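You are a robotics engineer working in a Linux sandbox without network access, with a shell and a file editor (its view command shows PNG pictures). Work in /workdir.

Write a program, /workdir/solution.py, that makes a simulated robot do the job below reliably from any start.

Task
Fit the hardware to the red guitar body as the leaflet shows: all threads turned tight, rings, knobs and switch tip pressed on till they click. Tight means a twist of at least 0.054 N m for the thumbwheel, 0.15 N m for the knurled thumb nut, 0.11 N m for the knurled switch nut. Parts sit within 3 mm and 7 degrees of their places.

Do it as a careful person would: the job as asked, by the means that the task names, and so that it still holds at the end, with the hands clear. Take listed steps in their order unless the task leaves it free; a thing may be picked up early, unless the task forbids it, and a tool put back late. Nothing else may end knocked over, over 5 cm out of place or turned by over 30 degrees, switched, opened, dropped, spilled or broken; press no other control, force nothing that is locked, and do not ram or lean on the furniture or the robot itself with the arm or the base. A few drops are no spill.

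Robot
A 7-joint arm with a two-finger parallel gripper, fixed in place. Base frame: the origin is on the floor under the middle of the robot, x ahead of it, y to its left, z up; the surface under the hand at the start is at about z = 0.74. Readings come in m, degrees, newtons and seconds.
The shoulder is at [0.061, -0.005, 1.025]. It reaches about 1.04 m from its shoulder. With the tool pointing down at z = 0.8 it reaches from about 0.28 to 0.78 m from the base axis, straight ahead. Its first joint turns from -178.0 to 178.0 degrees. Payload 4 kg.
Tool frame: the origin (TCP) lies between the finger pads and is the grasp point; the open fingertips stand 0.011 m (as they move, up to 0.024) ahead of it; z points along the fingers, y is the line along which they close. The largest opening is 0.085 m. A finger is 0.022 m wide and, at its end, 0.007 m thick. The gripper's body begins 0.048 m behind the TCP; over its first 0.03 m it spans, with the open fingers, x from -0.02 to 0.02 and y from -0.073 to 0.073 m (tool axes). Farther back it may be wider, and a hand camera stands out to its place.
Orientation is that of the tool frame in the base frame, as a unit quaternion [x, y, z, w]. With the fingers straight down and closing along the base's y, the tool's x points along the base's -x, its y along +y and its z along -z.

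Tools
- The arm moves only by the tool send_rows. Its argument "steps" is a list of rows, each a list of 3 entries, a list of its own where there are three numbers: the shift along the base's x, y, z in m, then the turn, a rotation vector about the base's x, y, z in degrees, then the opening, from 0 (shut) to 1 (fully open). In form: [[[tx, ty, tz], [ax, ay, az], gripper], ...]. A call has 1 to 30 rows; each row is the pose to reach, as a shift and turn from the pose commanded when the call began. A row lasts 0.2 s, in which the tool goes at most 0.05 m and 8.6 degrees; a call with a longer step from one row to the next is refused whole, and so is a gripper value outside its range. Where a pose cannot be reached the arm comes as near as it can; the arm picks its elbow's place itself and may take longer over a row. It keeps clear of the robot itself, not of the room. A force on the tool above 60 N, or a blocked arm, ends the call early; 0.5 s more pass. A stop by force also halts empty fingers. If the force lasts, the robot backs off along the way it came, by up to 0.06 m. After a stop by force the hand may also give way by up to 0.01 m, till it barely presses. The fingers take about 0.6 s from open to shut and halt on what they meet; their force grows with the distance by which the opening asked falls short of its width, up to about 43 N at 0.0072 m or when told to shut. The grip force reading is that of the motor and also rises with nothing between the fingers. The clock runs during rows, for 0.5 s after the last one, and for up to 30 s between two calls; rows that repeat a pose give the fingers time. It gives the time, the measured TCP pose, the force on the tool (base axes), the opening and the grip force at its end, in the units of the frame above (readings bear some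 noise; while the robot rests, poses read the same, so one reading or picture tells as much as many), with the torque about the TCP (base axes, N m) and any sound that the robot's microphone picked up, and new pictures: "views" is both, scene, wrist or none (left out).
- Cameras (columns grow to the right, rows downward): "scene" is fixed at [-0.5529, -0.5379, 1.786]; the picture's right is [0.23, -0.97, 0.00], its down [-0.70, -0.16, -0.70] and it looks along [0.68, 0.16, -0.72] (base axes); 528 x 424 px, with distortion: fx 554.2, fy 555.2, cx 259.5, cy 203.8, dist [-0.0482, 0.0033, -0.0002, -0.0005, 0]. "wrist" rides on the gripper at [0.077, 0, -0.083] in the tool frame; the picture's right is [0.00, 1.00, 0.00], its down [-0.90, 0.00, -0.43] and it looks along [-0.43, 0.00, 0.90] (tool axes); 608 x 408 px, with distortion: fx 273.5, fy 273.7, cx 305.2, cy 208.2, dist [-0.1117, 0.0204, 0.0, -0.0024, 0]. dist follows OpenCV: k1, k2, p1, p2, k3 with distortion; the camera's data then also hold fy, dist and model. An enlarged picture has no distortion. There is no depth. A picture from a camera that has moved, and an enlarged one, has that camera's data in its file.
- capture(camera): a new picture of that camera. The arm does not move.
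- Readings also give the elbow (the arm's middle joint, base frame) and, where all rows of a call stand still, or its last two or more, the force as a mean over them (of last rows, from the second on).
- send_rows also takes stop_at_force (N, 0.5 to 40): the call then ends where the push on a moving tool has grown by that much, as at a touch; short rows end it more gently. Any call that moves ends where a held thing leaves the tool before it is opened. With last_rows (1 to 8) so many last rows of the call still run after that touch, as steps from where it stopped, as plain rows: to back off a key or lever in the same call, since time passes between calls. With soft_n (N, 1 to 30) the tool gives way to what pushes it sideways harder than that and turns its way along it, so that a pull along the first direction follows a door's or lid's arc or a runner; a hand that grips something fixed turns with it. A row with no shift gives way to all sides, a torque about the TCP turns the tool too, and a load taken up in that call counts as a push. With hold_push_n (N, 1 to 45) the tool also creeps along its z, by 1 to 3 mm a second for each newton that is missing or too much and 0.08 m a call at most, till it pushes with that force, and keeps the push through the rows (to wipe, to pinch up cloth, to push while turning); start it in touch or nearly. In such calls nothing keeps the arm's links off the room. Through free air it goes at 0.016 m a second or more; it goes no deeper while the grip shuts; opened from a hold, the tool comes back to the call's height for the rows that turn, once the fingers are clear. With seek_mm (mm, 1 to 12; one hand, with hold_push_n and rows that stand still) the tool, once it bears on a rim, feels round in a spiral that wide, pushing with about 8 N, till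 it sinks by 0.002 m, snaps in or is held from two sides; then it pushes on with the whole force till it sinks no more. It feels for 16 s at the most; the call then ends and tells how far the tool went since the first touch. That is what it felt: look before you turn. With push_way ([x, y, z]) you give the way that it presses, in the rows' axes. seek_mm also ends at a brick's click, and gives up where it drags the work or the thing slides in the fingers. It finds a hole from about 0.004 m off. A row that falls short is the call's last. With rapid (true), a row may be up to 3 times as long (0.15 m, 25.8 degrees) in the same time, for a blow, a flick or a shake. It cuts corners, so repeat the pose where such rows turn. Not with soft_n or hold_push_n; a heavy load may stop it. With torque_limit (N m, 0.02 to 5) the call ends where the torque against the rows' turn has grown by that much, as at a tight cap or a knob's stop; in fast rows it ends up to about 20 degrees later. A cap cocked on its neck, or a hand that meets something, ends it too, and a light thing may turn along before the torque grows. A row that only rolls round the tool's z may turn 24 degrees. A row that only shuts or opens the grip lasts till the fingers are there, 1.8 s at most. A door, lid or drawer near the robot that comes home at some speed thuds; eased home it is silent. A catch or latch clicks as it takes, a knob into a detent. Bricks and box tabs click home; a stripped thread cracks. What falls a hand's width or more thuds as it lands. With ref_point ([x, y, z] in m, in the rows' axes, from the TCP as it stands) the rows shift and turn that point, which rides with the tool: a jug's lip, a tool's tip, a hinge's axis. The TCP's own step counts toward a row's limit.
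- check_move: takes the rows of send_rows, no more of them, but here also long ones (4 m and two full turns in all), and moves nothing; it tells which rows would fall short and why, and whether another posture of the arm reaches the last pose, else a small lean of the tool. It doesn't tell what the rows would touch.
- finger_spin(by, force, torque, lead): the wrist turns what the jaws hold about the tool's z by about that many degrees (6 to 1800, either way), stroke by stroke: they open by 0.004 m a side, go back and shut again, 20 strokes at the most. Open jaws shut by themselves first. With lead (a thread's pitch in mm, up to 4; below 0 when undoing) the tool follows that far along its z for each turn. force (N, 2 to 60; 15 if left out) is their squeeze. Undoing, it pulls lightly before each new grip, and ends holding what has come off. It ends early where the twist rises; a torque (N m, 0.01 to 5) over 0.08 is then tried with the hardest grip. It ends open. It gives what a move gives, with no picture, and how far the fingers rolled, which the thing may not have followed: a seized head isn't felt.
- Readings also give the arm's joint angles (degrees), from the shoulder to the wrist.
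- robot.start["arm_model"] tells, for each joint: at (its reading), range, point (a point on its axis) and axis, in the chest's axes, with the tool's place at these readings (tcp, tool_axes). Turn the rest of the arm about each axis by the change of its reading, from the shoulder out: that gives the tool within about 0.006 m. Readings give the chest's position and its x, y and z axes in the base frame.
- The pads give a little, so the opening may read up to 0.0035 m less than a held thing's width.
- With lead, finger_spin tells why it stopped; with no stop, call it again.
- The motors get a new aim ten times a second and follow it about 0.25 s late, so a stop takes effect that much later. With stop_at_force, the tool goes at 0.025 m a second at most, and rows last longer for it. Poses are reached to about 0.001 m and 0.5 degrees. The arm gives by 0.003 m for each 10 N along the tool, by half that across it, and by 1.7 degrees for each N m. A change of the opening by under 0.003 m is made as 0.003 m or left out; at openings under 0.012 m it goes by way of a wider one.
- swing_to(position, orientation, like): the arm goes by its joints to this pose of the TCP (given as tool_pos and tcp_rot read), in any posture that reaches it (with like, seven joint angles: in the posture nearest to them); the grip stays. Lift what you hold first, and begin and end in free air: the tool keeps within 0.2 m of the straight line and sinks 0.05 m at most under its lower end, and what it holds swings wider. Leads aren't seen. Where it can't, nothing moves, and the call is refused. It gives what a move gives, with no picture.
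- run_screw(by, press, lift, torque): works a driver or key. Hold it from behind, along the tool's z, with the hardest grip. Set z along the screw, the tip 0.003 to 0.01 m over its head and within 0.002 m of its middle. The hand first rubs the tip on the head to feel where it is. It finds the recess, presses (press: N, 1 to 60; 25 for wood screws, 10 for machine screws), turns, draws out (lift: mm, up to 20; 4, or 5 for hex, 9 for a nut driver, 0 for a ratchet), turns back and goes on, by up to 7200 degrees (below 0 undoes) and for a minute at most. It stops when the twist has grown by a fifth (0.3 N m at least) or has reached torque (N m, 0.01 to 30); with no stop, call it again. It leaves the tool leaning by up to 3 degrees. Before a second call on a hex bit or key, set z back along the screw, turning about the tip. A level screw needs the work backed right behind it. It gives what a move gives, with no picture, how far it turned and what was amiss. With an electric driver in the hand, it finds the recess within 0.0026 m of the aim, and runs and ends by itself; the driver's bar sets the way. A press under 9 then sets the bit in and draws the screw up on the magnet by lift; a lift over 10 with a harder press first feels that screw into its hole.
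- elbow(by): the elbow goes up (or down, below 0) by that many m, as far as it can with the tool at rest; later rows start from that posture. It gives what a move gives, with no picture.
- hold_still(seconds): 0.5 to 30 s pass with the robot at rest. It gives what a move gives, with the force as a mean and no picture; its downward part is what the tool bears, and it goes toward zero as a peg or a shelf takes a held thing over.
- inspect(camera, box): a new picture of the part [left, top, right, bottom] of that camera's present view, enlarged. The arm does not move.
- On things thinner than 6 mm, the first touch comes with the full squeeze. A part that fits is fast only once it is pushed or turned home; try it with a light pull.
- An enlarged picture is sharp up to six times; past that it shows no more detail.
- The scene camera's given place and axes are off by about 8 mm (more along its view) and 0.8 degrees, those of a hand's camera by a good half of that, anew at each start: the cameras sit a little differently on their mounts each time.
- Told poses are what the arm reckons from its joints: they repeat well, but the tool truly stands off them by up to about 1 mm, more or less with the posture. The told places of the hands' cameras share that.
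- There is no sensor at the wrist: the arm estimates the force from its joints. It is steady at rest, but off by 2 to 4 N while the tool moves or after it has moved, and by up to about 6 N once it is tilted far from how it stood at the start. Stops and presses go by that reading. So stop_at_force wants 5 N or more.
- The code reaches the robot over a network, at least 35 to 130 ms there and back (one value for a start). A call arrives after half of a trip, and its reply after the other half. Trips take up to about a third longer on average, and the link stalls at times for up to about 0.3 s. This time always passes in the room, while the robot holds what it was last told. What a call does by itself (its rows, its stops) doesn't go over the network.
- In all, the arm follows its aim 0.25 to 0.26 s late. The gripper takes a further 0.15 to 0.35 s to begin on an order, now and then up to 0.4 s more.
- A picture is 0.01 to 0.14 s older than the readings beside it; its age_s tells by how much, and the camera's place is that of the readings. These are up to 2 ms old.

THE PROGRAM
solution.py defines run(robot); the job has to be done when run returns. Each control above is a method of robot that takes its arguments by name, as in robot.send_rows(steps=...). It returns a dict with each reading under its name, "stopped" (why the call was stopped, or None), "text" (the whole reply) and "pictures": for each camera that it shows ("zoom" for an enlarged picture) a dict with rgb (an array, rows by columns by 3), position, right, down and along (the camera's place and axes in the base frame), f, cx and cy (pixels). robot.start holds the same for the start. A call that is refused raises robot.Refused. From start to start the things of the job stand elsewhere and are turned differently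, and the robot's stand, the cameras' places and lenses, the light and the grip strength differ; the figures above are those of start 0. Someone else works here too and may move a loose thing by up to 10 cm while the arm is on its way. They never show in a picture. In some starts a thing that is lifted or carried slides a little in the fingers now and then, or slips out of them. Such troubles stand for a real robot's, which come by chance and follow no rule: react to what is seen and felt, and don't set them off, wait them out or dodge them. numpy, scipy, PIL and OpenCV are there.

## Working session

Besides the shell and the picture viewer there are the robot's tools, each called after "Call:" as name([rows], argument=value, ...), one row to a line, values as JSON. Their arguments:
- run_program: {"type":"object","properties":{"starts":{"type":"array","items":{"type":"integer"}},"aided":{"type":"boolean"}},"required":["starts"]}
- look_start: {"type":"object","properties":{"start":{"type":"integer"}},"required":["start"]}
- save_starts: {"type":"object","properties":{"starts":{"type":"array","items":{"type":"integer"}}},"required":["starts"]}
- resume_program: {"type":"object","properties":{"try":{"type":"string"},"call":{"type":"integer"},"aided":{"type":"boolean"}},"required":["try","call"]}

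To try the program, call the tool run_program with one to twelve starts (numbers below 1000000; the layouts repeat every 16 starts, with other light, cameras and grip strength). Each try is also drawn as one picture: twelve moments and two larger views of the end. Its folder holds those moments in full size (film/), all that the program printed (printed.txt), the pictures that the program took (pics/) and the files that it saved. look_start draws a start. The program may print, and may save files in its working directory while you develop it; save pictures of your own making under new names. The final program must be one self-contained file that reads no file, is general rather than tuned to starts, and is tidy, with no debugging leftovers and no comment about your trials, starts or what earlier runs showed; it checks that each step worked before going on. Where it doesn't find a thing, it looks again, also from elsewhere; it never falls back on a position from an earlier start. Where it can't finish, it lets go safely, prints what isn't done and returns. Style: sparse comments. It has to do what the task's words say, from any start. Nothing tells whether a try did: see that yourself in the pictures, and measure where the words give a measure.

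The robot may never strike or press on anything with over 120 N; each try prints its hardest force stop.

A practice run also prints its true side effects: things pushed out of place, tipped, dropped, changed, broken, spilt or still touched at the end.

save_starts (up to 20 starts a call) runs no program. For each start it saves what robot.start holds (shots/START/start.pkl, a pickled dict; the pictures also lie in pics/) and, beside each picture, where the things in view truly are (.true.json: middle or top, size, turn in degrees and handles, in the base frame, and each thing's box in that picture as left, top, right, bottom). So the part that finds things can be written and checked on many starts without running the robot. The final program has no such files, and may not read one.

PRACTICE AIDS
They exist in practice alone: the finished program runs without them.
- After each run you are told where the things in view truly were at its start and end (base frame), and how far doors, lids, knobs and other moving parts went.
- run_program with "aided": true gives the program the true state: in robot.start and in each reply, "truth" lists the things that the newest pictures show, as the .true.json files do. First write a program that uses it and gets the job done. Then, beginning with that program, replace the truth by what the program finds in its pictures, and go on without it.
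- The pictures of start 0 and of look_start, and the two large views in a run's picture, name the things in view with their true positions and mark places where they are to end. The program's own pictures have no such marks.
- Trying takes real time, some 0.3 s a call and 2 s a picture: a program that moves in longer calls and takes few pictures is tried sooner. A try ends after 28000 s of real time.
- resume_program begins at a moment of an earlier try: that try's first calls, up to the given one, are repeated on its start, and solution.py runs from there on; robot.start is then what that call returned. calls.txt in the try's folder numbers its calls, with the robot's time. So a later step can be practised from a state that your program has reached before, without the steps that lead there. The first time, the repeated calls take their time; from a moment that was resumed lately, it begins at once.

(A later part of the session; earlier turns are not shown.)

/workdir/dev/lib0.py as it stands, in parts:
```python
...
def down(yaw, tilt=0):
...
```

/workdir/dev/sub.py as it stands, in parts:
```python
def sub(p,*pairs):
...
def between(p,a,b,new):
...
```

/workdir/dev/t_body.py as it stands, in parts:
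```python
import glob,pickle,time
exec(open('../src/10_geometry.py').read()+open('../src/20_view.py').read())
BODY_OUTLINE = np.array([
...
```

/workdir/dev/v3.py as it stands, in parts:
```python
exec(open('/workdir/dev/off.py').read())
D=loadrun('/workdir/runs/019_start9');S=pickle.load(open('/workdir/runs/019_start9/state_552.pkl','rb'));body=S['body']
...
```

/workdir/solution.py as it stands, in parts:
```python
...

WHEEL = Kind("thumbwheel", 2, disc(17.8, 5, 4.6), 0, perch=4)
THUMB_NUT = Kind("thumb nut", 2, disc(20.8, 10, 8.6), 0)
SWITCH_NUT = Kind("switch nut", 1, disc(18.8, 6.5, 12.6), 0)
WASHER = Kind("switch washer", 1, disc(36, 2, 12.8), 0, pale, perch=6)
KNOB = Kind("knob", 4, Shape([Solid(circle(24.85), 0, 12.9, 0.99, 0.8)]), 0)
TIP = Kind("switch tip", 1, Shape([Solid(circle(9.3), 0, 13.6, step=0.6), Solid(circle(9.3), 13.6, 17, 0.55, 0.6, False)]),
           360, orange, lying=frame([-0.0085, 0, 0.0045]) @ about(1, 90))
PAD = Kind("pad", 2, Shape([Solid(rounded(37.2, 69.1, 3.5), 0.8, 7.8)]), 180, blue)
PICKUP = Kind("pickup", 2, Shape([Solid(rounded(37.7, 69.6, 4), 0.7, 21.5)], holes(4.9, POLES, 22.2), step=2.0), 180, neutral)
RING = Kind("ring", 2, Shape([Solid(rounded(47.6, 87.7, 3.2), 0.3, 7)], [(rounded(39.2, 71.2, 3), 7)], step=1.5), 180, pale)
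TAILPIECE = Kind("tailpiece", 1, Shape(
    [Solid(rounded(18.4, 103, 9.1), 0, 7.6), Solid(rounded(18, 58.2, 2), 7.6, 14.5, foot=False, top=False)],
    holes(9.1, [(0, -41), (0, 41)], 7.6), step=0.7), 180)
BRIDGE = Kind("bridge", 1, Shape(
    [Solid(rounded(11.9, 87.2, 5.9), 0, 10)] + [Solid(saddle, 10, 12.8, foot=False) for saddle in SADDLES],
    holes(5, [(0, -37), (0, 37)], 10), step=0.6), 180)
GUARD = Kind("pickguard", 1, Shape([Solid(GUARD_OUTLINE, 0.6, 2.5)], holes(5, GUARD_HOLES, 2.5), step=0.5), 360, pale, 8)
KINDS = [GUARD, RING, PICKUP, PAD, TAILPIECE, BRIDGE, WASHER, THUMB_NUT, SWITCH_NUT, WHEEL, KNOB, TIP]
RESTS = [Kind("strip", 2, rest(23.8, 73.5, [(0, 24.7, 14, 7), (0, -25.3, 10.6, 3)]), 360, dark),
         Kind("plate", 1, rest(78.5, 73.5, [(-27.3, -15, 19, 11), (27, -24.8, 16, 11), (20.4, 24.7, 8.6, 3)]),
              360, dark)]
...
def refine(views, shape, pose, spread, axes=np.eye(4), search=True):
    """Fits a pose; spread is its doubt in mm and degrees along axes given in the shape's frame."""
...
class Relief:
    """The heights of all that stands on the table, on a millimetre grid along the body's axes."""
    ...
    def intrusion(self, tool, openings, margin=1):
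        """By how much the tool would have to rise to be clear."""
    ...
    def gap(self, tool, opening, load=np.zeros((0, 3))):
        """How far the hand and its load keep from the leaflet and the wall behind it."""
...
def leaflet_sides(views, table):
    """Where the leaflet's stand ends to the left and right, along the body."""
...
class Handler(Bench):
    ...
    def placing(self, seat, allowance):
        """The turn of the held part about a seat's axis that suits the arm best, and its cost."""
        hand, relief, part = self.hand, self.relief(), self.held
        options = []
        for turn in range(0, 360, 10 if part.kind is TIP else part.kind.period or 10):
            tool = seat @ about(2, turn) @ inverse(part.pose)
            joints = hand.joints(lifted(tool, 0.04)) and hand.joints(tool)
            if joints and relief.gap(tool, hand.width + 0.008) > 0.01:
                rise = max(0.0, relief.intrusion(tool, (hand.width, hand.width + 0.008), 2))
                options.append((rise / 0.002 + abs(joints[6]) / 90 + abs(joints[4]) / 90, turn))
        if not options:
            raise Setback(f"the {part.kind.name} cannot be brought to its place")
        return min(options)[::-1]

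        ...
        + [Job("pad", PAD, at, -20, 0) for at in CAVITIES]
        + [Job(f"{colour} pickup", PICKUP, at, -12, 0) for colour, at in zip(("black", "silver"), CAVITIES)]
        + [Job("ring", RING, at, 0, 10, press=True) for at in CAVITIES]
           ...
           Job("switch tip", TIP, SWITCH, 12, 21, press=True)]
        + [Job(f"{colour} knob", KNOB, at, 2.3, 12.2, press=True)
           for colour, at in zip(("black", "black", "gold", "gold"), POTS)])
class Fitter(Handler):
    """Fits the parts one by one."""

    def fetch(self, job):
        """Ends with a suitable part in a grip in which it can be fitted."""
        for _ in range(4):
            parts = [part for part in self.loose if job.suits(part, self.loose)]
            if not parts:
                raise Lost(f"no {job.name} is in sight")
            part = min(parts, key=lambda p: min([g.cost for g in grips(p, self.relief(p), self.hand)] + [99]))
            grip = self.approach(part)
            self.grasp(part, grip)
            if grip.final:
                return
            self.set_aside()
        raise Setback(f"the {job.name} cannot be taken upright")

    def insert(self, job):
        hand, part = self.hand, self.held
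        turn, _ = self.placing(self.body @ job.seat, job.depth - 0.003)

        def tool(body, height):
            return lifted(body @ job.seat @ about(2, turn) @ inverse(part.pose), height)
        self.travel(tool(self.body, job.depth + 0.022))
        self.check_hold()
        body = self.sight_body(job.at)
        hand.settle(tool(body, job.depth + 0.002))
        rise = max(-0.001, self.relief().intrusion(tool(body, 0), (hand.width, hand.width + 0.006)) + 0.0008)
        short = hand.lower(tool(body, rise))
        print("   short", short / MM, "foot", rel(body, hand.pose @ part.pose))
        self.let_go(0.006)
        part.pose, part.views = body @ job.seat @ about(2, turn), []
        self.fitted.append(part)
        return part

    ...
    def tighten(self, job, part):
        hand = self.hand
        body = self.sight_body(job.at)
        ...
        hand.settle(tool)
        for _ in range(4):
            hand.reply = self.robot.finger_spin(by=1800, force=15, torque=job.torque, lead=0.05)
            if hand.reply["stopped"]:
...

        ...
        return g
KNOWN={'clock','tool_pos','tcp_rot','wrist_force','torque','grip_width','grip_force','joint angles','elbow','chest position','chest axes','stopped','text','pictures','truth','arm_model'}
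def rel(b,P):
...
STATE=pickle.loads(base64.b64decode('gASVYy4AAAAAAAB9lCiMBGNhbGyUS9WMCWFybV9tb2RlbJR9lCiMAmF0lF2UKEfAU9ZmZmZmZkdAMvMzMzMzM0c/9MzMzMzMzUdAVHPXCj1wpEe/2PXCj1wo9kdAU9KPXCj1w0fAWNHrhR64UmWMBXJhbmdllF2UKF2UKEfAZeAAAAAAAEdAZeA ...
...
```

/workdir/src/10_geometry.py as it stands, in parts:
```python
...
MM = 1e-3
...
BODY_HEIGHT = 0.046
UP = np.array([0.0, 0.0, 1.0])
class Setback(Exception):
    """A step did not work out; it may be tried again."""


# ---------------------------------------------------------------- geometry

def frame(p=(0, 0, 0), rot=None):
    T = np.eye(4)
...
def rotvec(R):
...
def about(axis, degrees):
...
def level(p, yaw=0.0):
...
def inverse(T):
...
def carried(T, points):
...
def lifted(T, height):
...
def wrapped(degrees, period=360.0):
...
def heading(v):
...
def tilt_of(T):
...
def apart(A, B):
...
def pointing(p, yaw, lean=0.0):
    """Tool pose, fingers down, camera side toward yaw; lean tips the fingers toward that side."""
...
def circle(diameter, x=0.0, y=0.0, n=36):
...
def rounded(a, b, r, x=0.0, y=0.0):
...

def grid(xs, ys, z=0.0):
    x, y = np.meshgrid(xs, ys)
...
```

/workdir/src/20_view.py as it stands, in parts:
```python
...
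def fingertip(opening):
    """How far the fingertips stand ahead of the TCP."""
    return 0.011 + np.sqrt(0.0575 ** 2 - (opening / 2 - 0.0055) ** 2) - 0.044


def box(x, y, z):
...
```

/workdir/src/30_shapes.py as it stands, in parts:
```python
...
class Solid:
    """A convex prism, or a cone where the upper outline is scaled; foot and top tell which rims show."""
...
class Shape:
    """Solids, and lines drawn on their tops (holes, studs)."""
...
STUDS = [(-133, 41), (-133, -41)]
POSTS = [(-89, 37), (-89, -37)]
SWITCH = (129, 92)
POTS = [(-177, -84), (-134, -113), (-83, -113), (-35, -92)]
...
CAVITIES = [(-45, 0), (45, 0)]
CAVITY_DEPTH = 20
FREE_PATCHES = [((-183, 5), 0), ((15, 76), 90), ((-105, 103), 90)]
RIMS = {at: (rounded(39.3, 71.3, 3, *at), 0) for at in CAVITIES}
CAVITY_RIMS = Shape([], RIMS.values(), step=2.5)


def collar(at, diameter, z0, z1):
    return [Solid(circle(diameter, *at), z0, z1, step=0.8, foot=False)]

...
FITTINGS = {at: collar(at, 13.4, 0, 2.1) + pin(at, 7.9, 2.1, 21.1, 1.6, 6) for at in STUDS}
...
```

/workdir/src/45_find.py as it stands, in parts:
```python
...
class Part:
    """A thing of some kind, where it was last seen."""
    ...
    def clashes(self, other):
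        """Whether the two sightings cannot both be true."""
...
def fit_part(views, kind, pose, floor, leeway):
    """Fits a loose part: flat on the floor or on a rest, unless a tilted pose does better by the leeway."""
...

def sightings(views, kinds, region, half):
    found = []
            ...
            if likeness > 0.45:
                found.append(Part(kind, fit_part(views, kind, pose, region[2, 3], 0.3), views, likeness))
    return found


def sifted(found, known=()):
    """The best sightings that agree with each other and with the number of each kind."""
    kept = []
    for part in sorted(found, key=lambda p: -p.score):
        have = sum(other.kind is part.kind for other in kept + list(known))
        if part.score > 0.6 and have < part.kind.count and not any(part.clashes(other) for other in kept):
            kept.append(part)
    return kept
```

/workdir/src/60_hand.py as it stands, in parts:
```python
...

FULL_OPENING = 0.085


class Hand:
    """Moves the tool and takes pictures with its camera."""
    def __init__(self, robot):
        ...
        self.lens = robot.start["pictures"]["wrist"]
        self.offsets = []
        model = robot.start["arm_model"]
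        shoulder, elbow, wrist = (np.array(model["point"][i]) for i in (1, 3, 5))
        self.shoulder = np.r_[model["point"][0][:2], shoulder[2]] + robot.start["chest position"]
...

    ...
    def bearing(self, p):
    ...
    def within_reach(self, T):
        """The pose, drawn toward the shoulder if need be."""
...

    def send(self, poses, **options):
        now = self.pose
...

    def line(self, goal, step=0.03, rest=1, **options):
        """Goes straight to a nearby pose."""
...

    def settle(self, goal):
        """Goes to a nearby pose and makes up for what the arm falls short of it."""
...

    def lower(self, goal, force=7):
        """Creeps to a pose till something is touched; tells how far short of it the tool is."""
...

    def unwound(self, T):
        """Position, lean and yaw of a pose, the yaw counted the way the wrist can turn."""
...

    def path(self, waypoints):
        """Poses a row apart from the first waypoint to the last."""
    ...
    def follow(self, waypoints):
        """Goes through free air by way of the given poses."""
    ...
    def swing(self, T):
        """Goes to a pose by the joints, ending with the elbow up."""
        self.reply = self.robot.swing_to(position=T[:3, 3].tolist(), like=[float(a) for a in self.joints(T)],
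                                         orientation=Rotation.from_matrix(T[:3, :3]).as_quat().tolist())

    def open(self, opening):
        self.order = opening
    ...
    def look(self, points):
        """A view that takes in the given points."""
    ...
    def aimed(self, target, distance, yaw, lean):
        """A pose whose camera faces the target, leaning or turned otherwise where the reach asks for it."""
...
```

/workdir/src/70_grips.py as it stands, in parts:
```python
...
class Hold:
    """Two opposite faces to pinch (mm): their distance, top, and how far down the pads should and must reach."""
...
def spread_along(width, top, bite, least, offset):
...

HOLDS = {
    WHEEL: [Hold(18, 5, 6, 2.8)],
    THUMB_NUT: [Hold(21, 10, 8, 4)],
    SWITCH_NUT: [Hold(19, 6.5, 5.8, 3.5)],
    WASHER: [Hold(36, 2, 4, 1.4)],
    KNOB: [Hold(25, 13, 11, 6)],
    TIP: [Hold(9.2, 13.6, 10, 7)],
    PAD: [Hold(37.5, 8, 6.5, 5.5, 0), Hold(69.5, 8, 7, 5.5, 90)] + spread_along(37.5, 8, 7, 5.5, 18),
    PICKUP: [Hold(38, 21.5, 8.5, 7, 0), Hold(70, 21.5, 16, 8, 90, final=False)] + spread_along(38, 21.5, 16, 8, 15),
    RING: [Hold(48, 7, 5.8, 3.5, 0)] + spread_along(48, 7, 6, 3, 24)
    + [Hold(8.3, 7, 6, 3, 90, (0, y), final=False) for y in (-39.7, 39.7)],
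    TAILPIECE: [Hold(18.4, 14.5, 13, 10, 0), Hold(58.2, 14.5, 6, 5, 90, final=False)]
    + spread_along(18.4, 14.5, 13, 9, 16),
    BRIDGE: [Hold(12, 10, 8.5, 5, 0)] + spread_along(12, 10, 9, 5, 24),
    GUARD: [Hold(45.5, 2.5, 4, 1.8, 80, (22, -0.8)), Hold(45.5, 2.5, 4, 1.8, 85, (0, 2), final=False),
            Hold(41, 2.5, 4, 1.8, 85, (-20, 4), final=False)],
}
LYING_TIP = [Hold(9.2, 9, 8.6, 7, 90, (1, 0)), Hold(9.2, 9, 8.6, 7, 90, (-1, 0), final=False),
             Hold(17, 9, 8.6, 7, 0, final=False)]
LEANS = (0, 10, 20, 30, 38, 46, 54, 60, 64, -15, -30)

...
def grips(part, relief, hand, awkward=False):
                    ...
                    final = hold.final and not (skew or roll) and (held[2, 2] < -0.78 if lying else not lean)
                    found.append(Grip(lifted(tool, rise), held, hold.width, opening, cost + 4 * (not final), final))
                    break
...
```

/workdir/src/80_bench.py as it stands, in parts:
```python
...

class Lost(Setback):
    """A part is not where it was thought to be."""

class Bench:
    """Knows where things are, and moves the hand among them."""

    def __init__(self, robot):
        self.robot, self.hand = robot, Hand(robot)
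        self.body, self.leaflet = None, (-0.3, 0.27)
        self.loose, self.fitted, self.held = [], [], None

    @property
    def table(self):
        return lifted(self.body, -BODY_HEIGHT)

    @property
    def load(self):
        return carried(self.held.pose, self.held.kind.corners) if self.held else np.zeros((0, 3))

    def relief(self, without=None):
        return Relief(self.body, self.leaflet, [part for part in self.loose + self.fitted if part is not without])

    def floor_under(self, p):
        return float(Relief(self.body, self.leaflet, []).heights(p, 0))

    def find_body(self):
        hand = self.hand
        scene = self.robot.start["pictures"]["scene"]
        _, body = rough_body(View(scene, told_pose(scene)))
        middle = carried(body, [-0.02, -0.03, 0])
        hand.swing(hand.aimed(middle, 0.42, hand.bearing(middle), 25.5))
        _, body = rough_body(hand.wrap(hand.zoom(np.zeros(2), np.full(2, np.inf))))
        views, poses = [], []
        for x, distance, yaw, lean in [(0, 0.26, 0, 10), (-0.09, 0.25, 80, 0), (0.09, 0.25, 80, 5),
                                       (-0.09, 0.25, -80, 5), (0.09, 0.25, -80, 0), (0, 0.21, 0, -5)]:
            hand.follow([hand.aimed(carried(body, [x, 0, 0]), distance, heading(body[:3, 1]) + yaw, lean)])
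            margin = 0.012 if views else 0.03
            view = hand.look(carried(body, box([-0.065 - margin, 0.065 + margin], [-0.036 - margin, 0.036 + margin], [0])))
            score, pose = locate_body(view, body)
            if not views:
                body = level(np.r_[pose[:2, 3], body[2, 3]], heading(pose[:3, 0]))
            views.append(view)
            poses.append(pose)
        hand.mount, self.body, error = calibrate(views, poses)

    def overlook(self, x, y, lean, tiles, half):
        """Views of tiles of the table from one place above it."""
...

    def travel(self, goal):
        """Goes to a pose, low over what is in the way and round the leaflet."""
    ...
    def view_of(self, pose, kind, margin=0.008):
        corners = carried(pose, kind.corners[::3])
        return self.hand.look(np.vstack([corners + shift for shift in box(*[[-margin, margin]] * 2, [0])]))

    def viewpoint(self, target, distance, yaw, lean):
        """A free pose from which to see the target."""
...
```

View /workdir/v/a.png

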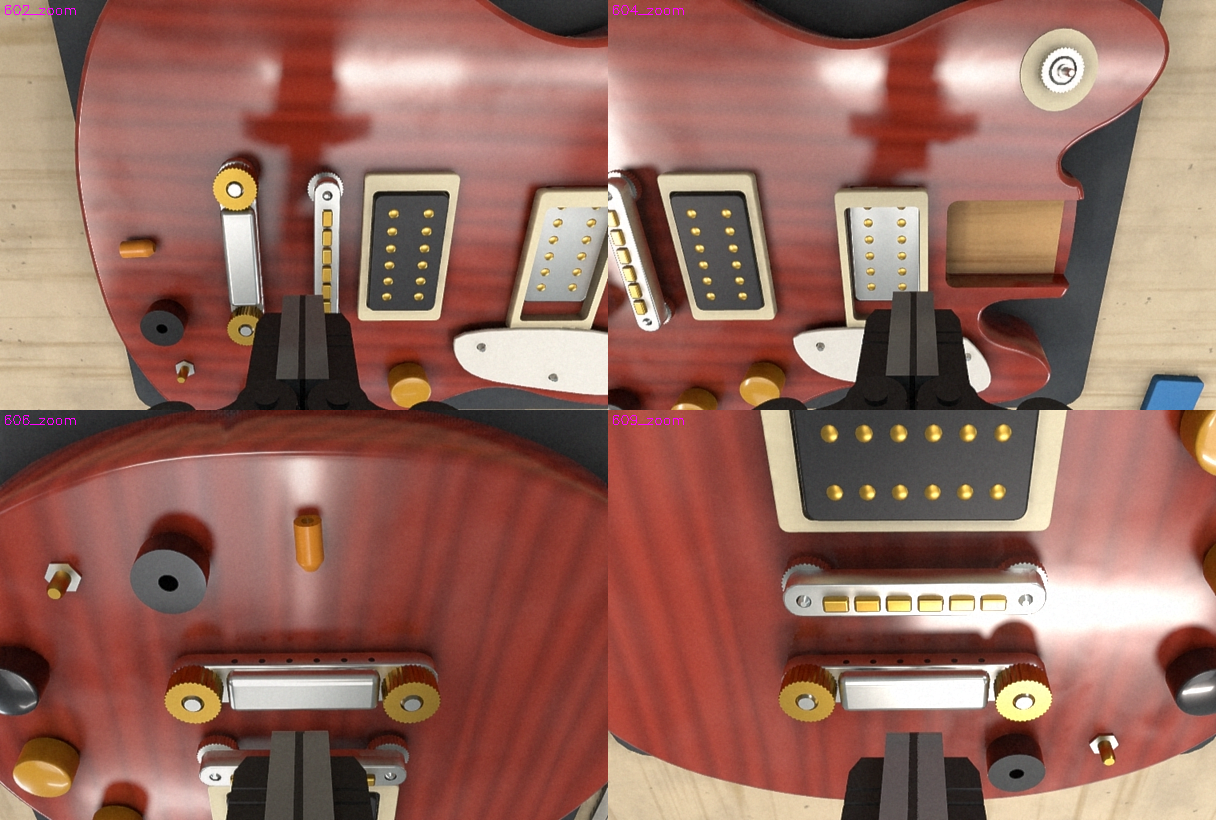

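```bash
cd /workdir
python3 - <<'EOF'
import sys;sys.path.insert(0,'dev')
from sub import *
sub('src/20_view.py',("return 0.011 + np.sqrt(","return 0.0104 + np.sqrt("))
# ---- hand
between('src/60_hand.py','    def send(self, poses','    def line(','''    def ask(self, control, **arguments):
        try:
            self.reply = getattr(self.robot, control)(**arguments)
        except self.robot.Refused as refusal:
            raise Setback(f"the robot refused a move: {refusal}") from None
        self.clicked |= "snap" in str(self.reply.get("heard"))
        return self.reply["stopped"]

    def send(self, poses, openings=None, **options):
        now = self.pose
        grips = np.clip(np.divide(openings or [self.order] * len(poses), FULL_OPENING), 0, 1)
        rows = [[(T[:3, 3] - now[:3, 3]).tolist(), np.degrees(rotvec(T @ inverse(now))).tolist(), float(grip)]
                for T, grip in zip(poses, grips)]
        return self.ask("send_rows", steps=rows, **options)

''')
between('src/60_hand.py','    def lower(self','    def unwound(','''    def unload(self):
        """Takes back what the arm has given under a push."""
        push = self.reply["wrist_force"][2]
        if push > 3.5:
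            self.send([lifted(self.pose, (push - 1.5) * ARM_GIVE)] * 2)

    def lower(self, goal, force=7):
        """Creeps down to a pose till something is touched; tells how far above it the tool is."""
        self.line(goal, 0.001, stop_at_force=force)
        self.unload()
        return self.pose[2, 3] - goal[2, 3]

    def push(self, force, **options):
        self.send([self.pose] * 10, hold_push_n=force, push_way=[0, 0, -1], **options)
        self.unload()

    def stroke(self, degrees, shut):
        """Grips, turns clockwise about the tool's axis, opens and turns back."""
        turns = [self.pose @ about(2, a) for a in np.linspace(0, degrees, 13)]
        there = turns + turns[-1:] * 2
        return self.send(there + turns[::-1], [shut] * len(there) + [self.order] * len(turns))

''')
between('src/60_hand.py','        self.reply = self.robot.swing_to(','    def open(','''        self.ask("swing_to", position=T[:3, 3].tolist(), like=[float(a) for a in self.joints(T)],
                 orientation=Rotation.from_matrix(T[:3, :3]).as_quat().tolist())

''')
sub('src/60_hand.py',("FULL_OPENING = 0.085\n","FULL_OPENING = 0.085\nARM_GIVE = 0.0003\n"),("        self.offsets = []\n","        self.offsets = []\n        self.clicked = False\n"))
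# ---- grips
between('src/70_grips.py','HOLDS = {','LEANS =','''HOLDS = {
    WHEEL: [Hold(18, 5, 5.5, 2.8)],
    THUMB_NUT: [Hold(21, 10, 7.5, 4)],
    SWITCH_NUT: [Hold(19, 6.5, 5.5, 3.5)],
    WASHER: [Hold(36, 2, 3.5, 1.4)],
    KNOB: [Hold(25, 13, 10.5, 6)],
    TIP: [Hold(9.2, 13.6, 10, 7)],
    PAD: [Hold(37.5, 8, 6, 5, 0), Hold(69.5, 8, 6.5, 5, 90, final=False)] + spread_along(37.5, 8, 7, 5, 18),
    PICKUP: [Hold(38, 21.5, 8.2, 7, 0), Hold(70, 21.5, 16, 8, 90, final=False)] + spread_along(38, 21.5, 16, 8, 15),
    RING: [Hold(48, 7, 5.5, 4.5, 0)] + spread_along(48, 7, 6, 3, 24)
    + [Hold(8.3, 7, 6, 3, 90, (0, y), final=False) for y in (-39.7, 39.7)],
    TAILPIECE: [Hold(18.4, 14.5, 12.5, 10, 0), Hold(58.2, 14.5, 6, 5, 90, final=False)]
    + spread_along(18.4, 14.5, 13, 9, 16),
    BRIDGE: [Hold(12, 10, 8, 5, 0)] + spread_along(12, 10, 9, 5, 24),
    GUARD: [Hold(45.5, 2.5, 3.6, 1.8, 80, (22, -0.8)), Hold(45.5, 2.5, 3.6, 1.8, 85, (0, 2), final=False),
            Hold(41, 2.5, 3.6, 1.8, 85, (-20, 4), final=False)],
}
LYING_TIP = [Hold(9.2, 9, 8.5, 7, 90, (1, 0)), Hold(9.2, 9, 8.5, 7, 90, (-1, 0), final=False),
             Hold(17, 9, 8.5, 7, 0, final=False)]
''')
sub('src/70_grips.py',("cost + 4 * (not final)","cost + 7 * (not final)"))
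sub('src/30_shapes.py',("FREE_PATCHES = [((-183, 5), 0), ((15, 76), 90), ((-105, 103), 90)]","FREE_PATCHES = [(-183, 5), (15, 76), (-105, 103)]"),
("CAVITY_RIMS = Shape([], RIMS.values(), step=2.5)\n","""CAVITY_RIMS = Shape([], RIMS.values(), step=2.5)
CAVITY_WALLS = Shape([Solid(rounded(*block, 0.1, x + dx, dy), -CAVITY_DEPTH, 0, step=10) for x, _ in CAVITIES
                      for block, dx, dy in [((24, 120), -31.7, 0), ((24, 120), 31.7, 0),
                                            ((80, 40), 0, -55.7), ((80, 40), 0, 55.7)]])
"""))
between('src/45_find.py','def sifted(',None,'''def sifted(found, known=()):
    """The best sightings that agree with each other, with what is known and with the number of each kind."""
    kept = list(known)
    for part in sorted(found, key=lambda p: -p.score):
        have = sum(other.kind is part.kind for other in kept)
        if part.score > 0.6 and have < part.kind.count and not any(part.clashes(other) for other in kept):
            kept.append(part)
    return kept[len(known):]
''')
# ---- bench
between('src/80_bench.py','class Lost(','    def find_body(','''class Bench:
    """Knows where things are, and moves the hand among them."""

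    def __init__(self, robot):
        self.robot, self.hand = robot, Hand(robot)
        self.body, self.leaflet = None, (-0.3, 0.27)
        self.loose, self.fitted, self.held = [], [], None
        self.last_seen = None

    @property
    def table(self):
        return lifted(self.body, -BODY_HEIGHT)

    @property
    def load(self):
        return carried(self.held.pose, self.held.kind.corners) if self.held else np.zeros((0, 3))

    @property
    def known(self):
        return self.loose + self.fitted + ([self.held] if self.held else [])

    @property
    def missing(self):
        return [kind for kind in KINDS if sum(part.kind is kind for part in self.known) < kind.count]

    def relief(self, without=None):
        return Relief(self.body, self.leaflet, [part for part in self.loose + self.fitted if part is not without])

    def floor_under(self, part):
        heights = Relief(self.body, self.leaflet, self.fitted).heights(carried(part.pose, part.kind.corners), 0)
        return float(np.percentile(heights, 60, method="lower"))

    def lost(self, part, why):
        """Forgets a part, to be looked for round where it was, and gives the setback to raise."""
        self.last_seen = self.hand.pose[:3, 3] if part is self.held else part.middle
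        self.loose = [other for other in self.loose if other is not part]
        self.held = None
        return Setback(f"the {part.kind.name} {why}")

''')
between('src/80_bench.py','    def overlook(','    def travel(','''    def overlook(self, target, tiles, half):
        """Views of tiles of the table from a pose above them."""
        self.travel(target)
        return [self.hand.look(carried(self.table, box([x - half[0], x + half[0]], [y - half[1], y + half[1]], [0])))
                for x, y in tiles]

    def survey(self):
        """Finds the loose parts and their rests beside the body and in front of it."""
        self.hand.order = FULL_OPENING
        found, sides = [], []
        for x, y, lean in ((-0.345, 0.06, 25.5), (-0.015, -0.19, 12), (0.315, 0.06, 25.5)):
            above = self.hand.aimed(carried(self.table, [x, y, 0]), 0.42, heading(self.body[:3, 1]), lean)
            if y > 0:
                views = self.overlook(above, [(x, y + shift) for shift in (-0.18, 0, 0.18)], (0.15, 0.1))
                found += sightings(views, KINDS + RESTS, self.table @ frame([x, y, 0]), (0.13, 0.27))
                sides += views
            else:
                views = self.overlook(above, [(x - 0.12, -0.16), (x + 0.12, -0.16)], (0.14, 0.09))
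                found += sightings(views, KINDS + RESTS, self.table @ frame([x, -0.16, 0]), (0.21, 0.045))
        self.leaflet = leaflet_sides(sides, self.table)
        self.loose = sifted(found)

    def scan(self, x, y, yaw):
        """Looks for the missing parts round a place, on the table and on the body."""
        half = (0.125, 0.125)
        above = self.viewpoint(carried(self.table, [x, y, 0]), 0.36, yaw, 22)
        views = self.overlook(above, [(x, y - 0.06), (x, y + 0.06)], (0.14, 0.08))
        for view in views:
            view.screens = [(part.kind.shape, part.pose) for part in self.fitted]
        found = []
        for surface in [self.table] + [self.body] * bool(abs(x + 0.02) < 0.33):
            found += [part for part in sightings(views, self.missing, surface @ frame([x, y, 0]), half, 0.06)
                      if abs(self.floor_under(part) - surface[2, 3]) < 0.022]
        self.loose += sifted(found, self.known)

    def search(self, kind):
        """Looks where a part was last seen, then all over the table from several sides."""
        self.hand.order = FULL_OPENING
        places = [(x, y) for y in (-0.09, 0.1) for x in (-0.36, -0.14, 0.08, 0.31)] + [(-0.36, 0.27), (0.31, 0.27)]
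        if self.last_seen is not None:
            near = tuple(carried(inverse(self.body), self.last_seen)[:2])
            places = [near] + sorted(places, key=lambda place: np.hypot(*np.subtract(place, near)))
        for yaw, place in product((0, 70, -70), places):
            self.scan(*place, yaw)
            if kind not in self.missing:
                return
        raise Defeat(f"a {kind.name} is nowhere to be seen")

''')
sub('src/10_geometry.py',('''    """A step did not work out; it may be tried again."""
''','''    """A step did not work out; it may be tried again."""


class Defeat(Exception):
    """The job cannot be finished."""
'''))
sub('src/45_find.py',("def sightings(views, kinds, region, half):","def sightings(views, kinds, region, half, leeway=0.3):"),("region[2, 3], 0.3)","region[2, 3], leeway)"))
EOF
cat > src/85_handling.py <<'EOF'


# ---------------------------------------------------------------- picking up and setting down

class Handler(Bench):
    """Picks parts up and lays them down."""

    def watch(self, part):
        """Corrects a loose part's pose from a close look."""
        view = self.view_of(part.pose, part.kind)
        view.screens = [(other.kind.shape, other.pose) for other in self.fitted]
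        part.views = part.views[-2:] + [view]
        pose = fit_part(part.views, part.kind, part.pose, self.floor_under(part), 0.06)
        if support([view], part.kind.shape, pose) < 0.5:
            raise self.lost(part, "is not where it was")
        part.pose = pose

    def approach(self, part):
        """Comes close to a part, looking on the way, till the best grip holds good."""
        hand = self.hand
        part.views = []
        if part.kind in (WHEEL, WASHER):
            for yaw in (-60, 60):
                self.travel(self.viewpoint(part.middle, 0.2, yaw, -5))
                self.watch(part)
        for looks in range(5):
            grip = next(iter(grips(part, self.relief(part), hand)), None)
            if grip is None:
                raise self.lost(part, "cannot be gripped where it seems to lie")
            start = grip.tool @ frame(-0.045 * UP)
            if looks and apart(start, hand.pose) < 0.008 and np.linalg.norm(rotvec(start @ inverse(hand.pose))) < 0.2:
                break
            hand.order = grip.opening
            self.travel(hand.within_reach(start))
            self.watch(part)
        return grip

    def grasp(self, part, grip):
        hand = self.hand
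        hand.order = grip.opening
        hand.line(grip.tool @ frame(-0.028 * UP), rest=2)
        hand.line(grip.tool, 0.003, stop_at_force=8)
        if apart(hand.pose, grip.tool) > 0.0025:
            hand.line(hand.pose @ frame(-0.04 * UP))
            raise self.lost(part, "has something in the fingers' way")
        if apart(hand.pose, grip.tool) > 0.0005:
            hand.line(grip.tool, 0.001, rest=2, stop_at_force=8)
        hand.open(max(0.0, grip.width - 0.009))
        if not -0.004 < hand.width - grip.width < 0.003:
            self.let_go(0.012)
            raise self.lost(part, "was not gripped")
        self.loose.remove(part)
        part.pose = inverse(hand.pose) @ grip.tool @ grip.held
        self.held, self.grip = part, grip
        hand.line(hand.within_reach(lifted(hand.pose, 0.016)), 0.006)
        self.feel_hold()

    def feel_hold(self):
        if self.held and self.hand.width < min(self.hand.order + 0.002, self.grip.width - 0.004):
            raise self.lost(self.held, "has slipped out of the fingers")

    def check_hold(self):
        """Measures how the part sits between the fingers; a small shift is likelier than a slip."""
        self.feel_hold()
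        part, shape = self.held, self.held.kind.shape
        view = self.view_of(self.hand.pose @ part.pose, part.kind, 0.006)
        axes = frame(UP * part.kind.height / 2, part.pose[:3, :3].T)
        before = view.tool @ part.pose
        still, slid = (refine([view], shape, before, spread, axes)
                       for spread in ((0.5, 0.3, 0.01, 0.01, 0.01, 0.5), (2, 0.3, 2, 2, 6, 2)))
        scores = [support([view], shape, fit) for fit in (still, slid)]
        if max(scores) < 0.5:
            self.grip = self.grip._replace(final=False)
            raise Setback(f"the {part.kind.name} sits askew in the fingers")
        margin = 0.12 if apart(still, before) < 0.0009 else -0.02
        part.pose = inverse(view.tool) @ (slid if scores[1] > scores[0] + margin else still)

    def let_go(self, gap=0.008, back=0.03):
        hand = self.hand
        self.held = None
        hand.open(min(hand.width + gap, FULL_OPENING))
        hand.line(hand.within_reach(hand.pose @ frame(-back * UP)), 0.01)

    def strain(self, tool, gap):
        """How awkward it is to let go at a pose, and by how much the fingers must stay above it."""
        hand, relief = self.hand, self.cached_relief
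        joints = hand.joints(lifted(tool, 0.035)) and hand.joints(tool)
        if not joints or relief.gap(tool, hand.width + gap, self.load) < 0.01:
            return np.inf, 0.0
        rise = max(0.0, relief.intrusion(tool, (hand.width, hand.width + gap), 2))
        return rise / 0.002 + abs(joints[6]) / 70 + abs(joints[4]) / 90, rise

    def resting_places(self):
        """Poses on the body's free top for the held part, the easiest first."""
        part, places = self.held, []
        relief = self.cached_relief = self.relief()
        for at, yaw in product(FREE_PATCHES, range(0, 360, 15)):
            pose = self.body @ level(np.r_[at, 0] * MM, yaw) @ part.kind.lying
            rim = carried(pose, part.kind.corners * (1.1, 1.1, 1))
            if np.abs(np.r_[relief.heights(rim, 0), relief.heights(rim, 4)] - self.body[2, 3]).max() < MM:
                cost, rise = self.strain(pose @ inverse(part.pose), 0.012)
                if cost < np.inf and rise < 0.005:
                    places.append((cost, pose, rise))
        return [place[1:] for place in sorted(places, key=lambda place: place[0])]

    def set_aside(self):
        """Lays the held part on the body where it can be taken in a better grip."""
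        hand, relief, part = self.hand, self.relief(), self.held
        places = self.resting_places()
        if not places:
            raise Setback(f"there is no place to lay the {part.kind.name} down")
        pose, rise = next((place for place in places if any(
            grip.final and grip.cost < 6 for grip in grips(Part(part.kind, place[0]), relief, hand))), places[0])
        tool = pose @ inverse(part.pose)
        self.travel(lifted(tool, rise + 0.012))
        self.feel_hold()
        hand.lower(lifted(tool, rise - 0.001))
        self.let_go(0.01)
        part.pose = pose
        self.loose.append(part)
EOF
cat > src/87_fitting.py <<'EOF'


# ---------------------------------------------------------------- the job

Thread = namedtuple("Thread", "pitch turns floor torque")


class Job:
    """A part's place on the body, with the heights (mm) of its foot when seated and of the fitting's top."""

    def __init__(self, name, kind, at, seat, entry, thread=None, press=False):
        self.name, self.kind, self.at, self.thread, self.press = name, kind, at, thread, press
        self.seat, self.depth = level(np.r_[at, seat] * MM), (entry - seat) * MM


JOBS = ([Job("thumbwheel", WHEEL, at, 3.1, 19.1, Thread(0.7, 3, 0, 0.14)) for at in POSTS]
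        + [Job("switch washer", WASHER, SWITCH, 0, 21), Job("tailpiece", TAILPIECE, (-133, 0), 2.1, 21.1),
           Job("switch nut", SWITCH_NUT, SWITCH, 2, 21, Thread(1.0, 6, 2, 0.2))]
        + [Job("thumb nut", THUMB_NUT, at, 10, 21.1, Thread(1.25, 6, 17, 0.25)) for at in STUDS]
        + [Job("pad", PAD, at, -20, 0) for at in CAVITIES]
        + [Job(f"{colour} pickup", PICKUP, at, -12, 0) for colour, at in zip(("black", "silver"), CAVITIES)]
        + [Job("ring", RING, at, 0, 10, press=True) for at in CAVITIES]
        + [Job("pickguard", GUARD, (48.8, -73.3), 7, 13.2), Job("bridge", BRIDGE, (-89, 0), 8.1, 19.1),
           Job("switch tip", TIP, SWITCH, 12, 21, press=True)]
        + [Job(f"{colour} knob", KNOB, at, 2.3, 12.2, press=True)
           for colour, at in zip(("black", "black", "gold", "gold"), POTS)])
STROKE = 280


class Fitter(Handler):
    """Fits the parts one by one."""

    def choose(self, job):
        """The easiest part to take among those that suit; the dark ones of a kind are fitted first."""
        while job.kind in self.missing:
            self.search(job.kind)
        wanted = sum(other.name == job.name for other in JOBS[len(self.fitted):])
        parts = sorted((part for part in self.loose if part.kind is job.kind), key=lambda part: part.colour[0])
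        return min(parts[:wanted], key=lambda p: min([g.cost for g in grips(p, self.relief(p), self.hand)] + [99]))

    def fetch(self, job):
        """Ends with a suitable part in a grip in which it can be fitted."""
        for _ in range(4):
            if not self.held:
                part = self.choose(job)
                self.grasp(part, self.approach(part))
            if self.grip.final:
                return
            self.set_aside()
        raise Setback(f"the {job.name} cannot be taken upright")

    def sight_body(self, at):
        """The body's pose as the fittings near a place show it from here."""
        def near(p):
            return np.hypot(*np.subtract(p, at)) < 60
        solids = sum((FITTINGS[place] for place in FITTINGS if near(place)), [])
        solids += [Solid(circle(job.kind.width / MM, *job.at), *(job.seat[2, 3] + np.r_[0, job.kind.height]) / MM)
                   for job in JOBS[:len(self.fitted)] if job.thread and near(job.at)]
        shape = Shape(solids, [rim for place, rim in RIMS.items() if near(place)])
        points = np.vstack([solid.corners for solid in shape.solids] + [p for p, _ in shape.marks])
        view = self.hand.look(carried(self.body, padded(points, 0.006)))
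        view.screens = [(part.kind.shape, part.pose) for part in self.fitted] + [
            (self.held.kind.shape, view.tool @ self.held.pose)]
        body = refine([view], shape, self.body, (0.6, 0.6, 0.01, 0.01, 0.01, 0.01), frame(np.r_[at, 0] * MM))
        return body if support([view], shape, body) > 0.45 else self.body

    def insert(self, job):
        """Lowers the held part onto its fitting as far as it or the fingers will go; gives its seat."""
        hand, part = self.hand, self.held
        relief = self.cached_relief = self.relief()

        def tool(body, turn, height=0.0):
            return lifted(body @ job.seat @ about(2, turn) @ inverse(part.pose), height)
        cost, turn = min((self.strain(tool(self.body, turn), 0.008)[0], turn)
                         for turn in range(0, 360, 10 if job.kind is TIP else job.kind.period or 10))
        if cost == np.inf:
            self.grip = self.grip._replace(final=False)
            raise Setback(f"the {job.name} cannot be brought to its place in this grip")
        above = tool(self.body, turn, job.depth + 0.014)
        aside = (-0.02, 0, 0) if job.kind.radius < 0.015 else (-0.03, job.kind.width / 2 + 0.018, 0)
        self.travel(frame(carried(level((0, 0, 0), heading(above[:3, 0])), aside)) @ above)
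        self.check_hold()
        body = self.sight_body(job.at)
        hand.line(tool(body, turn, job.depth + 0.014))
        hand.settle(tool(body, turn, job.depth + 0.002))
        rise = max(-0.001, relief.intrusion(tool(body, turn), (hand.width, hand.width + 0.006)) + 0.0008)
        play = job.thread.pitch * job.thread.turns * MM if job.thread else 0.0015 * job.press
        enough = min(max(rise, play) + 0.002, job.depth - 0.001)
        hand.clicked = False
        height = rise + hand.lower(tool(body, turn, rise))
        for _ in range(3):
            if height > enough and job.kind is not PAD:
                hand.push(9, seek_mm=3)
                height = rise + hand.pose[2, 3] - tool(body, turn, rise)[2, 3]
        self.feel_hold()
        if height > enough and job.kind is not PAD:
            hand.line(tool(body, turn, job.depth + 0.01), 0.005)
            raise Setback(f"the {job.name} did not go on")
        return body @ job.seat @ about(2, turn)

    def tighten(self, job, seat):
        """Runs a nut down its thread with the fingertips just clear of what lies round it, and turns it tight."""
        hand, thread = self.hand, job.thread
        hand.order = job.kind.width + 0.007
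        floor = np.r_[seat[:2, 3], self.body[2, 3] + thread.floor * MM + fingertip(hand.order)]
        across = min((heading(self.body[:3, 0]) + a for a in (0, 180)),
                     key=lambda yaw: abs(wrapped(yaw - hand.bearing(floor) - 90)))
        hand.follow([pointing(floor + UP * 0.016, across)])
        hand.settle(pointing(floor + UP * 0.003, across))
        if hand.lower(pointing(floor - UP * 0.005, across)) > 0.0065:
            raise Setback(f"something lies beside the {job.name}")
        floor[2] = hand.pose[2, 3] + fingertip(job.kind.width) - fingertip(hand.order)
        yaw = across + STROKE / 2 - hand.reply["joint angles"][6]
        clear = floor + UP * (thread.pitch * STROKE / 360 + 0.5) * MM
        hand.line(pointing(clear, across))
        hand.settle(pointing(clear, yaw))
        for _ in range((360 * thread.turns - 100) // STROKE):
            if hand.stroke(STROKE, job.kind.width - 0.003):
                break
        tight = 0
        for _ in range(8):
            hand.order = job.kind.width + 0.007
            hand.settle(pointing(floor + UP * 0.0008, heading(hand.pose[:3, 0])))
            stop = hand.ask("finger_spin", by=360, force=15, torque=thread.torque, lead=0.05)
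            tight = tight + 1 if "rose to the torque" in str(stop) else 0
            if tight >= 2 and hand.reply["fingers rolled"] < 120:
                break
        hand.order = job.kind.width + 0.007
        hand.line(lifted(hand.pose, 0.035), 0.01)
        hand.ask("elbow", by=0.2)
        if not tight:
            raise Setback(f"the {job.name} does not come tight")

    def press_on(self):
        for force in (25, 38):
            if not self.hand.clicked:
                self.hand.lower(lifted(self.hand.pose, -(force + 10) * ARM_GIVE - 0.004), force)
        if not self.hand.clicked:
            self.hand.push(45)

    def press(self, job, seat):
        """Presses a part home with the fingertips."""
        hand = self.hand
        hand.order = 0.041 * (job.kind is RING)
        tool = pointing(carried(seat, UP * job.kind.height) + UP * fingertip(hand.order), heading(self.body[:3, 1]))
        self.travel(lifted(tool, 0.025))
        hand.settle(lifted(tool, 0.012))
        hand.lower(lifted(tool, -0.002))
        self.press_on()
        hand.line(lifted(tool, 0.035), 0.01)
        if not hand.clicked:
            raise Setback(f"the {job.name} did not click")

    def sits(self, job, seat, leeway):
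        """Whether the part is seen on its seat, or at most leeway above it."""
        view = self.view_of(seat, job.kind, 0.012)
        view.screens = [(part.kind.shape, part.pose) for part in self.fitted] + [(CAVITY_WALLS, self.body)]
        pose = refine([view], job.kind.shape, lifted(seat, leeway / 2), (0.4, 0.4, 2.5, 1, 1, 0.5))
        x, y, z = carried(inverse(seat), pose[:3, 3])
        return (support([view], job.kind.shape, pose) > 0.5 and np.hypot(x, y) < 0.0025
                and -0.003 < z < leeway + 0.0025 and tilt_of(pose) < 5)

    def fit(self, job):
        hand = self.hand
        if self.begun is None:
            self.fetch(job)
            self.begun = self.insert(job)
            if job.press and tilt_of(hand.pose) < 10:
                self.press_on()
            self.let_go(0.007)
        seat = self.begun
        if job.thread:
            self.tighten(job, seat)
        elif job.press and not hand.clicked and self.sits(job, seat, 0.005):
            self.press(job, seat)
        self.begun = None
        if not self.sits(job, seat, 0):
            raise self.lost(Part(job.kind, seat), "is not seen in its place")
        self.fitted.append(Part(job.kind, seat))

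    begun = None

    def recover(self):
        """Comes free after a setback."""
        hand = self.hand
        hand.unload()
        try:
            self.feel_hold()
        except Setback as setback:
            print(f"Setback: {setback}.")
        hand.line(hand.within_reach(lifted(hand.pose, 0.01 if self.held else 0.03)), 0.01)

    def complete(self, job):
        for _ in range(8):
            try:
                return self.fit(job)
            except Setback as setback:
                print(f"Setback: {setback}.")
                self.recover()
        raise Defeat(f"the {job.name} could not be fitted")
EOF
python3 - <<'EOF'
import sys;sys.path.insert(0,'/workdir/dev')
from sub import *
sub('src/10_geometry.py',("def grid(xs","def padded(points, margin):\n    return np.vstack([points + (x, y, 0) for x in (-margin, margin) for y in (-margin, margin)])\n\n\ndef grid(xs"))
between('src/80_bench.py','        corners = carried(pose, kind.corners[::3])','    def viewpoint','        return self.hand.look(padded(carried(pose, kind.corners), margin))\n\n')
# relief cache
between('src/80_bench.py','    def relief(self','    def floor_under','''    def relief(self, without=None):
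        return Relief(self.body, self.leaflet, [part for part in self.loose + self.fitted if part is not without])

''')
sub('src/85_handling.py',("def strain(self, tool, gap):","def strain(self, relief, tool, gap):"),("        hand, relief = self.hand, self.cached_relief\n","        hand = self.hand\n"),
("        part, places = self.held, []\n        relief = self.cached_relief = self.relief()\n","        part, relief, places = self.held, self.relief(), []\n"),("self.strain(pose @","self.strain(relief, pose @"))
sub('src/87_fitting.py',("        hand, part = self.hand, self.held\n        relief = self.cached_relief = self.relief()\n","        hand, relief, part = self.hand, self.relief(), self.held\n"),("self.strain(tool(","self.strain(relief, tool("),
("    begun = None\n\n",""),('    """Fits the parts one by one."""\n','    """Fits the parts one by one."""\n    begun = None\n'))
sub('src/80_bench.py',("        self.last_seen = None\n","        self.grip = self.last_seen = None\n"))
EOF
cat > dev/devtools.py <<'EOF'

import pickle, time as _time, traceback as _tb, sys as _sys
LOG=[];VERBOSE=[1];CALLS=[0];FITS=[]
np.set_printoptions(precision=1,suppress=True,linewidth=200)
def keep(tag, view, **k):
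    LOG.append(dict(tag=tag,call=CALLS[0],pic=dict(rgb=view.rgb,f=view.f,cx=view.centre[0],cy=view.centre[1],dist=view.k),camera=view.camera,tool=view.tool,opening=view.opening,**k))
def dump(**k):
    pickle.dump(dict(log=LOG,**k),open('log.pkl','wb'))
KNOWN={'clock','tool_pos','tcp_rot','wrist_force','torque','grip_width','grip_force','joint angles','elbow','chest position','chest axes','stopped','text','pictures','truth','arm_model'}
class Traced:
    def __init__(s,r):
        s.r=r;s.start=r.start;s.Refused=r.Refused;s.bench=None
        if 'STATE' in globals():
            s.start=dict(r.start);s.start['arm_model']=STATE['arm_model'];CALLS[0]=STATE['call']
            s.start['pictures']=dict(wrist=dict(STATE['lens'],rgb=np.zeros((408,608,3),np.uint8)))
            if 'tool_pos' not in s.start: s.start.update(STATE['reply'])
    def __getattr__(s,n):
        f=getattr(s.r,n)
        def g(**k):
            r=f(**k);CALLS[0]+=1
            x={a:v for a,v in r.items() if a not in KNOWN and not a.startswith(('joints allow','stopped in','mean f'))}
            if n!='inspect' and (VERBOSE[0]>1 or VERBOSE[0] and (r.get('stopped') or x or n not in('send_rows','swing_to') or len(k)>1 and n=='send_rows')):
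                b=s.bench.body if s.bench and s.bench.body is not None else np.eye(4)
                print(f"   #{CALLS[0]} {n[:4]} {' '.join(f'{a[:6]}={v}' for a,v in k.items() if a not in('steps','push_way','position','like','orientation'))} p{carried(inverse(b),r['tool_pos'])*1e3} F{np.array(r['wrist_force'])} w{r['grip_width']*1e3:.1f} j7={r['joint angles'][6]:.0f}",(r['stopped'] or '').replace('stopped in ','').replace('the force on the tool changed by as much as was asked','touch').split(';')[0][:70],x or '')
            return r
        return g
def rel(b,P):
    Q=inverse(b)@P;return f"{Q[:3,3]*1e3} rot{np.degrees(rotvec(Q))}"
def state(f):
    return dict(call=CALLS[0],arm_model=f.robot.start['arm_model'],lens={k:v for k,v in f.hand.lens.items() if k!='rgb'},reply={k:v for k,v in f.hand.reply.items() if k not in('pictures','truth')},body=f.body,mount=f.hand.mount,leaflet=f.leaflet,order=f.hand.order,offsets=f.hand.offsets,
      parts={g:[(p.kind.name,p.pose,getattr(p,'colour',None),getattr(p,'score',1)) for p in L if p] for g,L in(('loose',f.loose),('fitted',f.fitted),('held',[f.held]))})
def restore(f,S):
    K={k.name:k for k in KINDS+RESTS}
    f.body,f.hand.mount,f.leaflet,f.hand.order,f.hand.offsets=S['body'],S['mount'],S['leaflet'],S['order'],S['offsets']
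    def mk(n,P,c,s):
        p=Part(K[n],P,[]);p.colour,p.score=c,s;return p
    f.loose,f.fitted,held=([mk(*a) for a in S['parts'][g]] for g in('loose','fitted','held'));f.held=held[0] if held else None
def mark(f,name):
    pickle.dump(state(f),open(f'state_{CALLS[0]}.pkl','wb'));print(f'== {name} at call {CALLS[0]} t={f.hand.reply["clock"]:.0f}')
_look=Hand.look
def _l(s,p):
    v=_look(s,p);keep('look',v,by=_sys._getframe(2).f_code.co_name);return v
Hand.look=_l
_support=support
def support(views,shape,pose):
    r=_support(views,shape,pose);FITS.append((r,pose));del FITS[:-4];return r
def _wrap(name,show,before=lambda s,a:None):
    g=getattr(Fitter,name)
    def h(s,*a,**k):
        b=before(s,a)
        try: r=g(s,*a,**k)
        except Setback:
            print(f' [{CALLS[0]}] {name} FAILED sup',[round(float(x),2) for x,_ in FITS[-2:]]);raise
        print(f' [{CALLS[0]}] {name}',show(s,a,r,b));return r
    setattr(Fitter,name,h)
_wrap('watch',lambda s,a,r,b:f"{rel(s.table,a[0].pose)} sup {FITS[-1][0]:.2f}")
_wrap('approach',lambda s,a,r,b:f"{a[0].kind.name} final={r.final} cost={r.cost:.1f} tilt={tilt_of(r.tool):.0f} width={r.width*1e3:.0f} open={r.opening*1e3:.0f} held={r.held[:3,3]*1e3}")
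_wrap('grasp',lambda s,a,r,b:f"w={s.hand.width*1e3:.1f} g={s.hand.reply['grip_force']:.0f}")
_wrap('set_aside',lambda s,a,r,b:rel(s.body,s.loose[-1].pose))
_wrap('scan',lambda s,a,r,b:f"{np.array(a)*[1e3,1e3,1]} found {[(p.kind.name,rel(s.table,p.pose),round(float(p.score),2)) for p in s.loose[b:]]}",lambda s,a:len(s.loose))
_wrap('sight_body',lambda s,a,r,b:f"{(carried(inverse(s.body)@FITS[-1][1],np.r_[a[0],0]*MM)*1e3-np.r_[a[0],0])[:2]} sup {FITS[-1][0]:.2f}")
_wrap('check_hold',lambda s,a,r,b:f"shift {(s.held.pose-b)[:3,3]*1e3} rot {np.degrees(rotvec(s.held.pose@inverse(b)))} sup {FITS[-2][0]:.2f} {FITS[-1][0]:.2f} w={s.hand.width*1e3:.1f}",lambda s,a:s.held.pose.copy())
_wrap('insert',lambda s,a,r,b:'foot '+rel(r,s.hand.pose@s.held.pose))
_wrap('sits',lambda s,a,r,b:f"{r} {rel(a[1],FITS[-1][1])} sup {FITS[-1][0]:.2f}")
EOF
cat > dev/e10.py <<'EOF'
def run(robot):
    R=Traced(robot);f=Fitter(R);R.bench=f;hand=f.hand
    try:
        if 'STATE' in globals(): restore(f,STATE)
        else:
            f.find_body();f.survey();print([(p.kind.name,round(float(p.score),2)) for p in f.loose],f.leaflet,'MISSING',[k.name for k in f.missing]);mark(f,'surveyed')
        for job in JOBS[len(f.fitted):]:
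            print('=====',job.name,job.at)
            f.complete(job);mark(f,'done')
        for x in (-.11,.06):
            hand.order=.085;f.travel(hand.aimed(carried(f.body,[x,0,0]),.3,heading(f.body[:3,1]),15));hand.look(carried(f.body,box([x-.1,x+.1],[-.13,.13],[0])))
    except Exception: _tb.print_exc(file=_sys.stdout)
    dump()
    print(' '*3000);print('FITTED',len(f.fitted))
EOF
./mk.sh dev/devtools.py dev/e10.py; python3 -c "
exec(open('/workdir/solution.py').read());print(len(JOBS))"
```

```text
20
```

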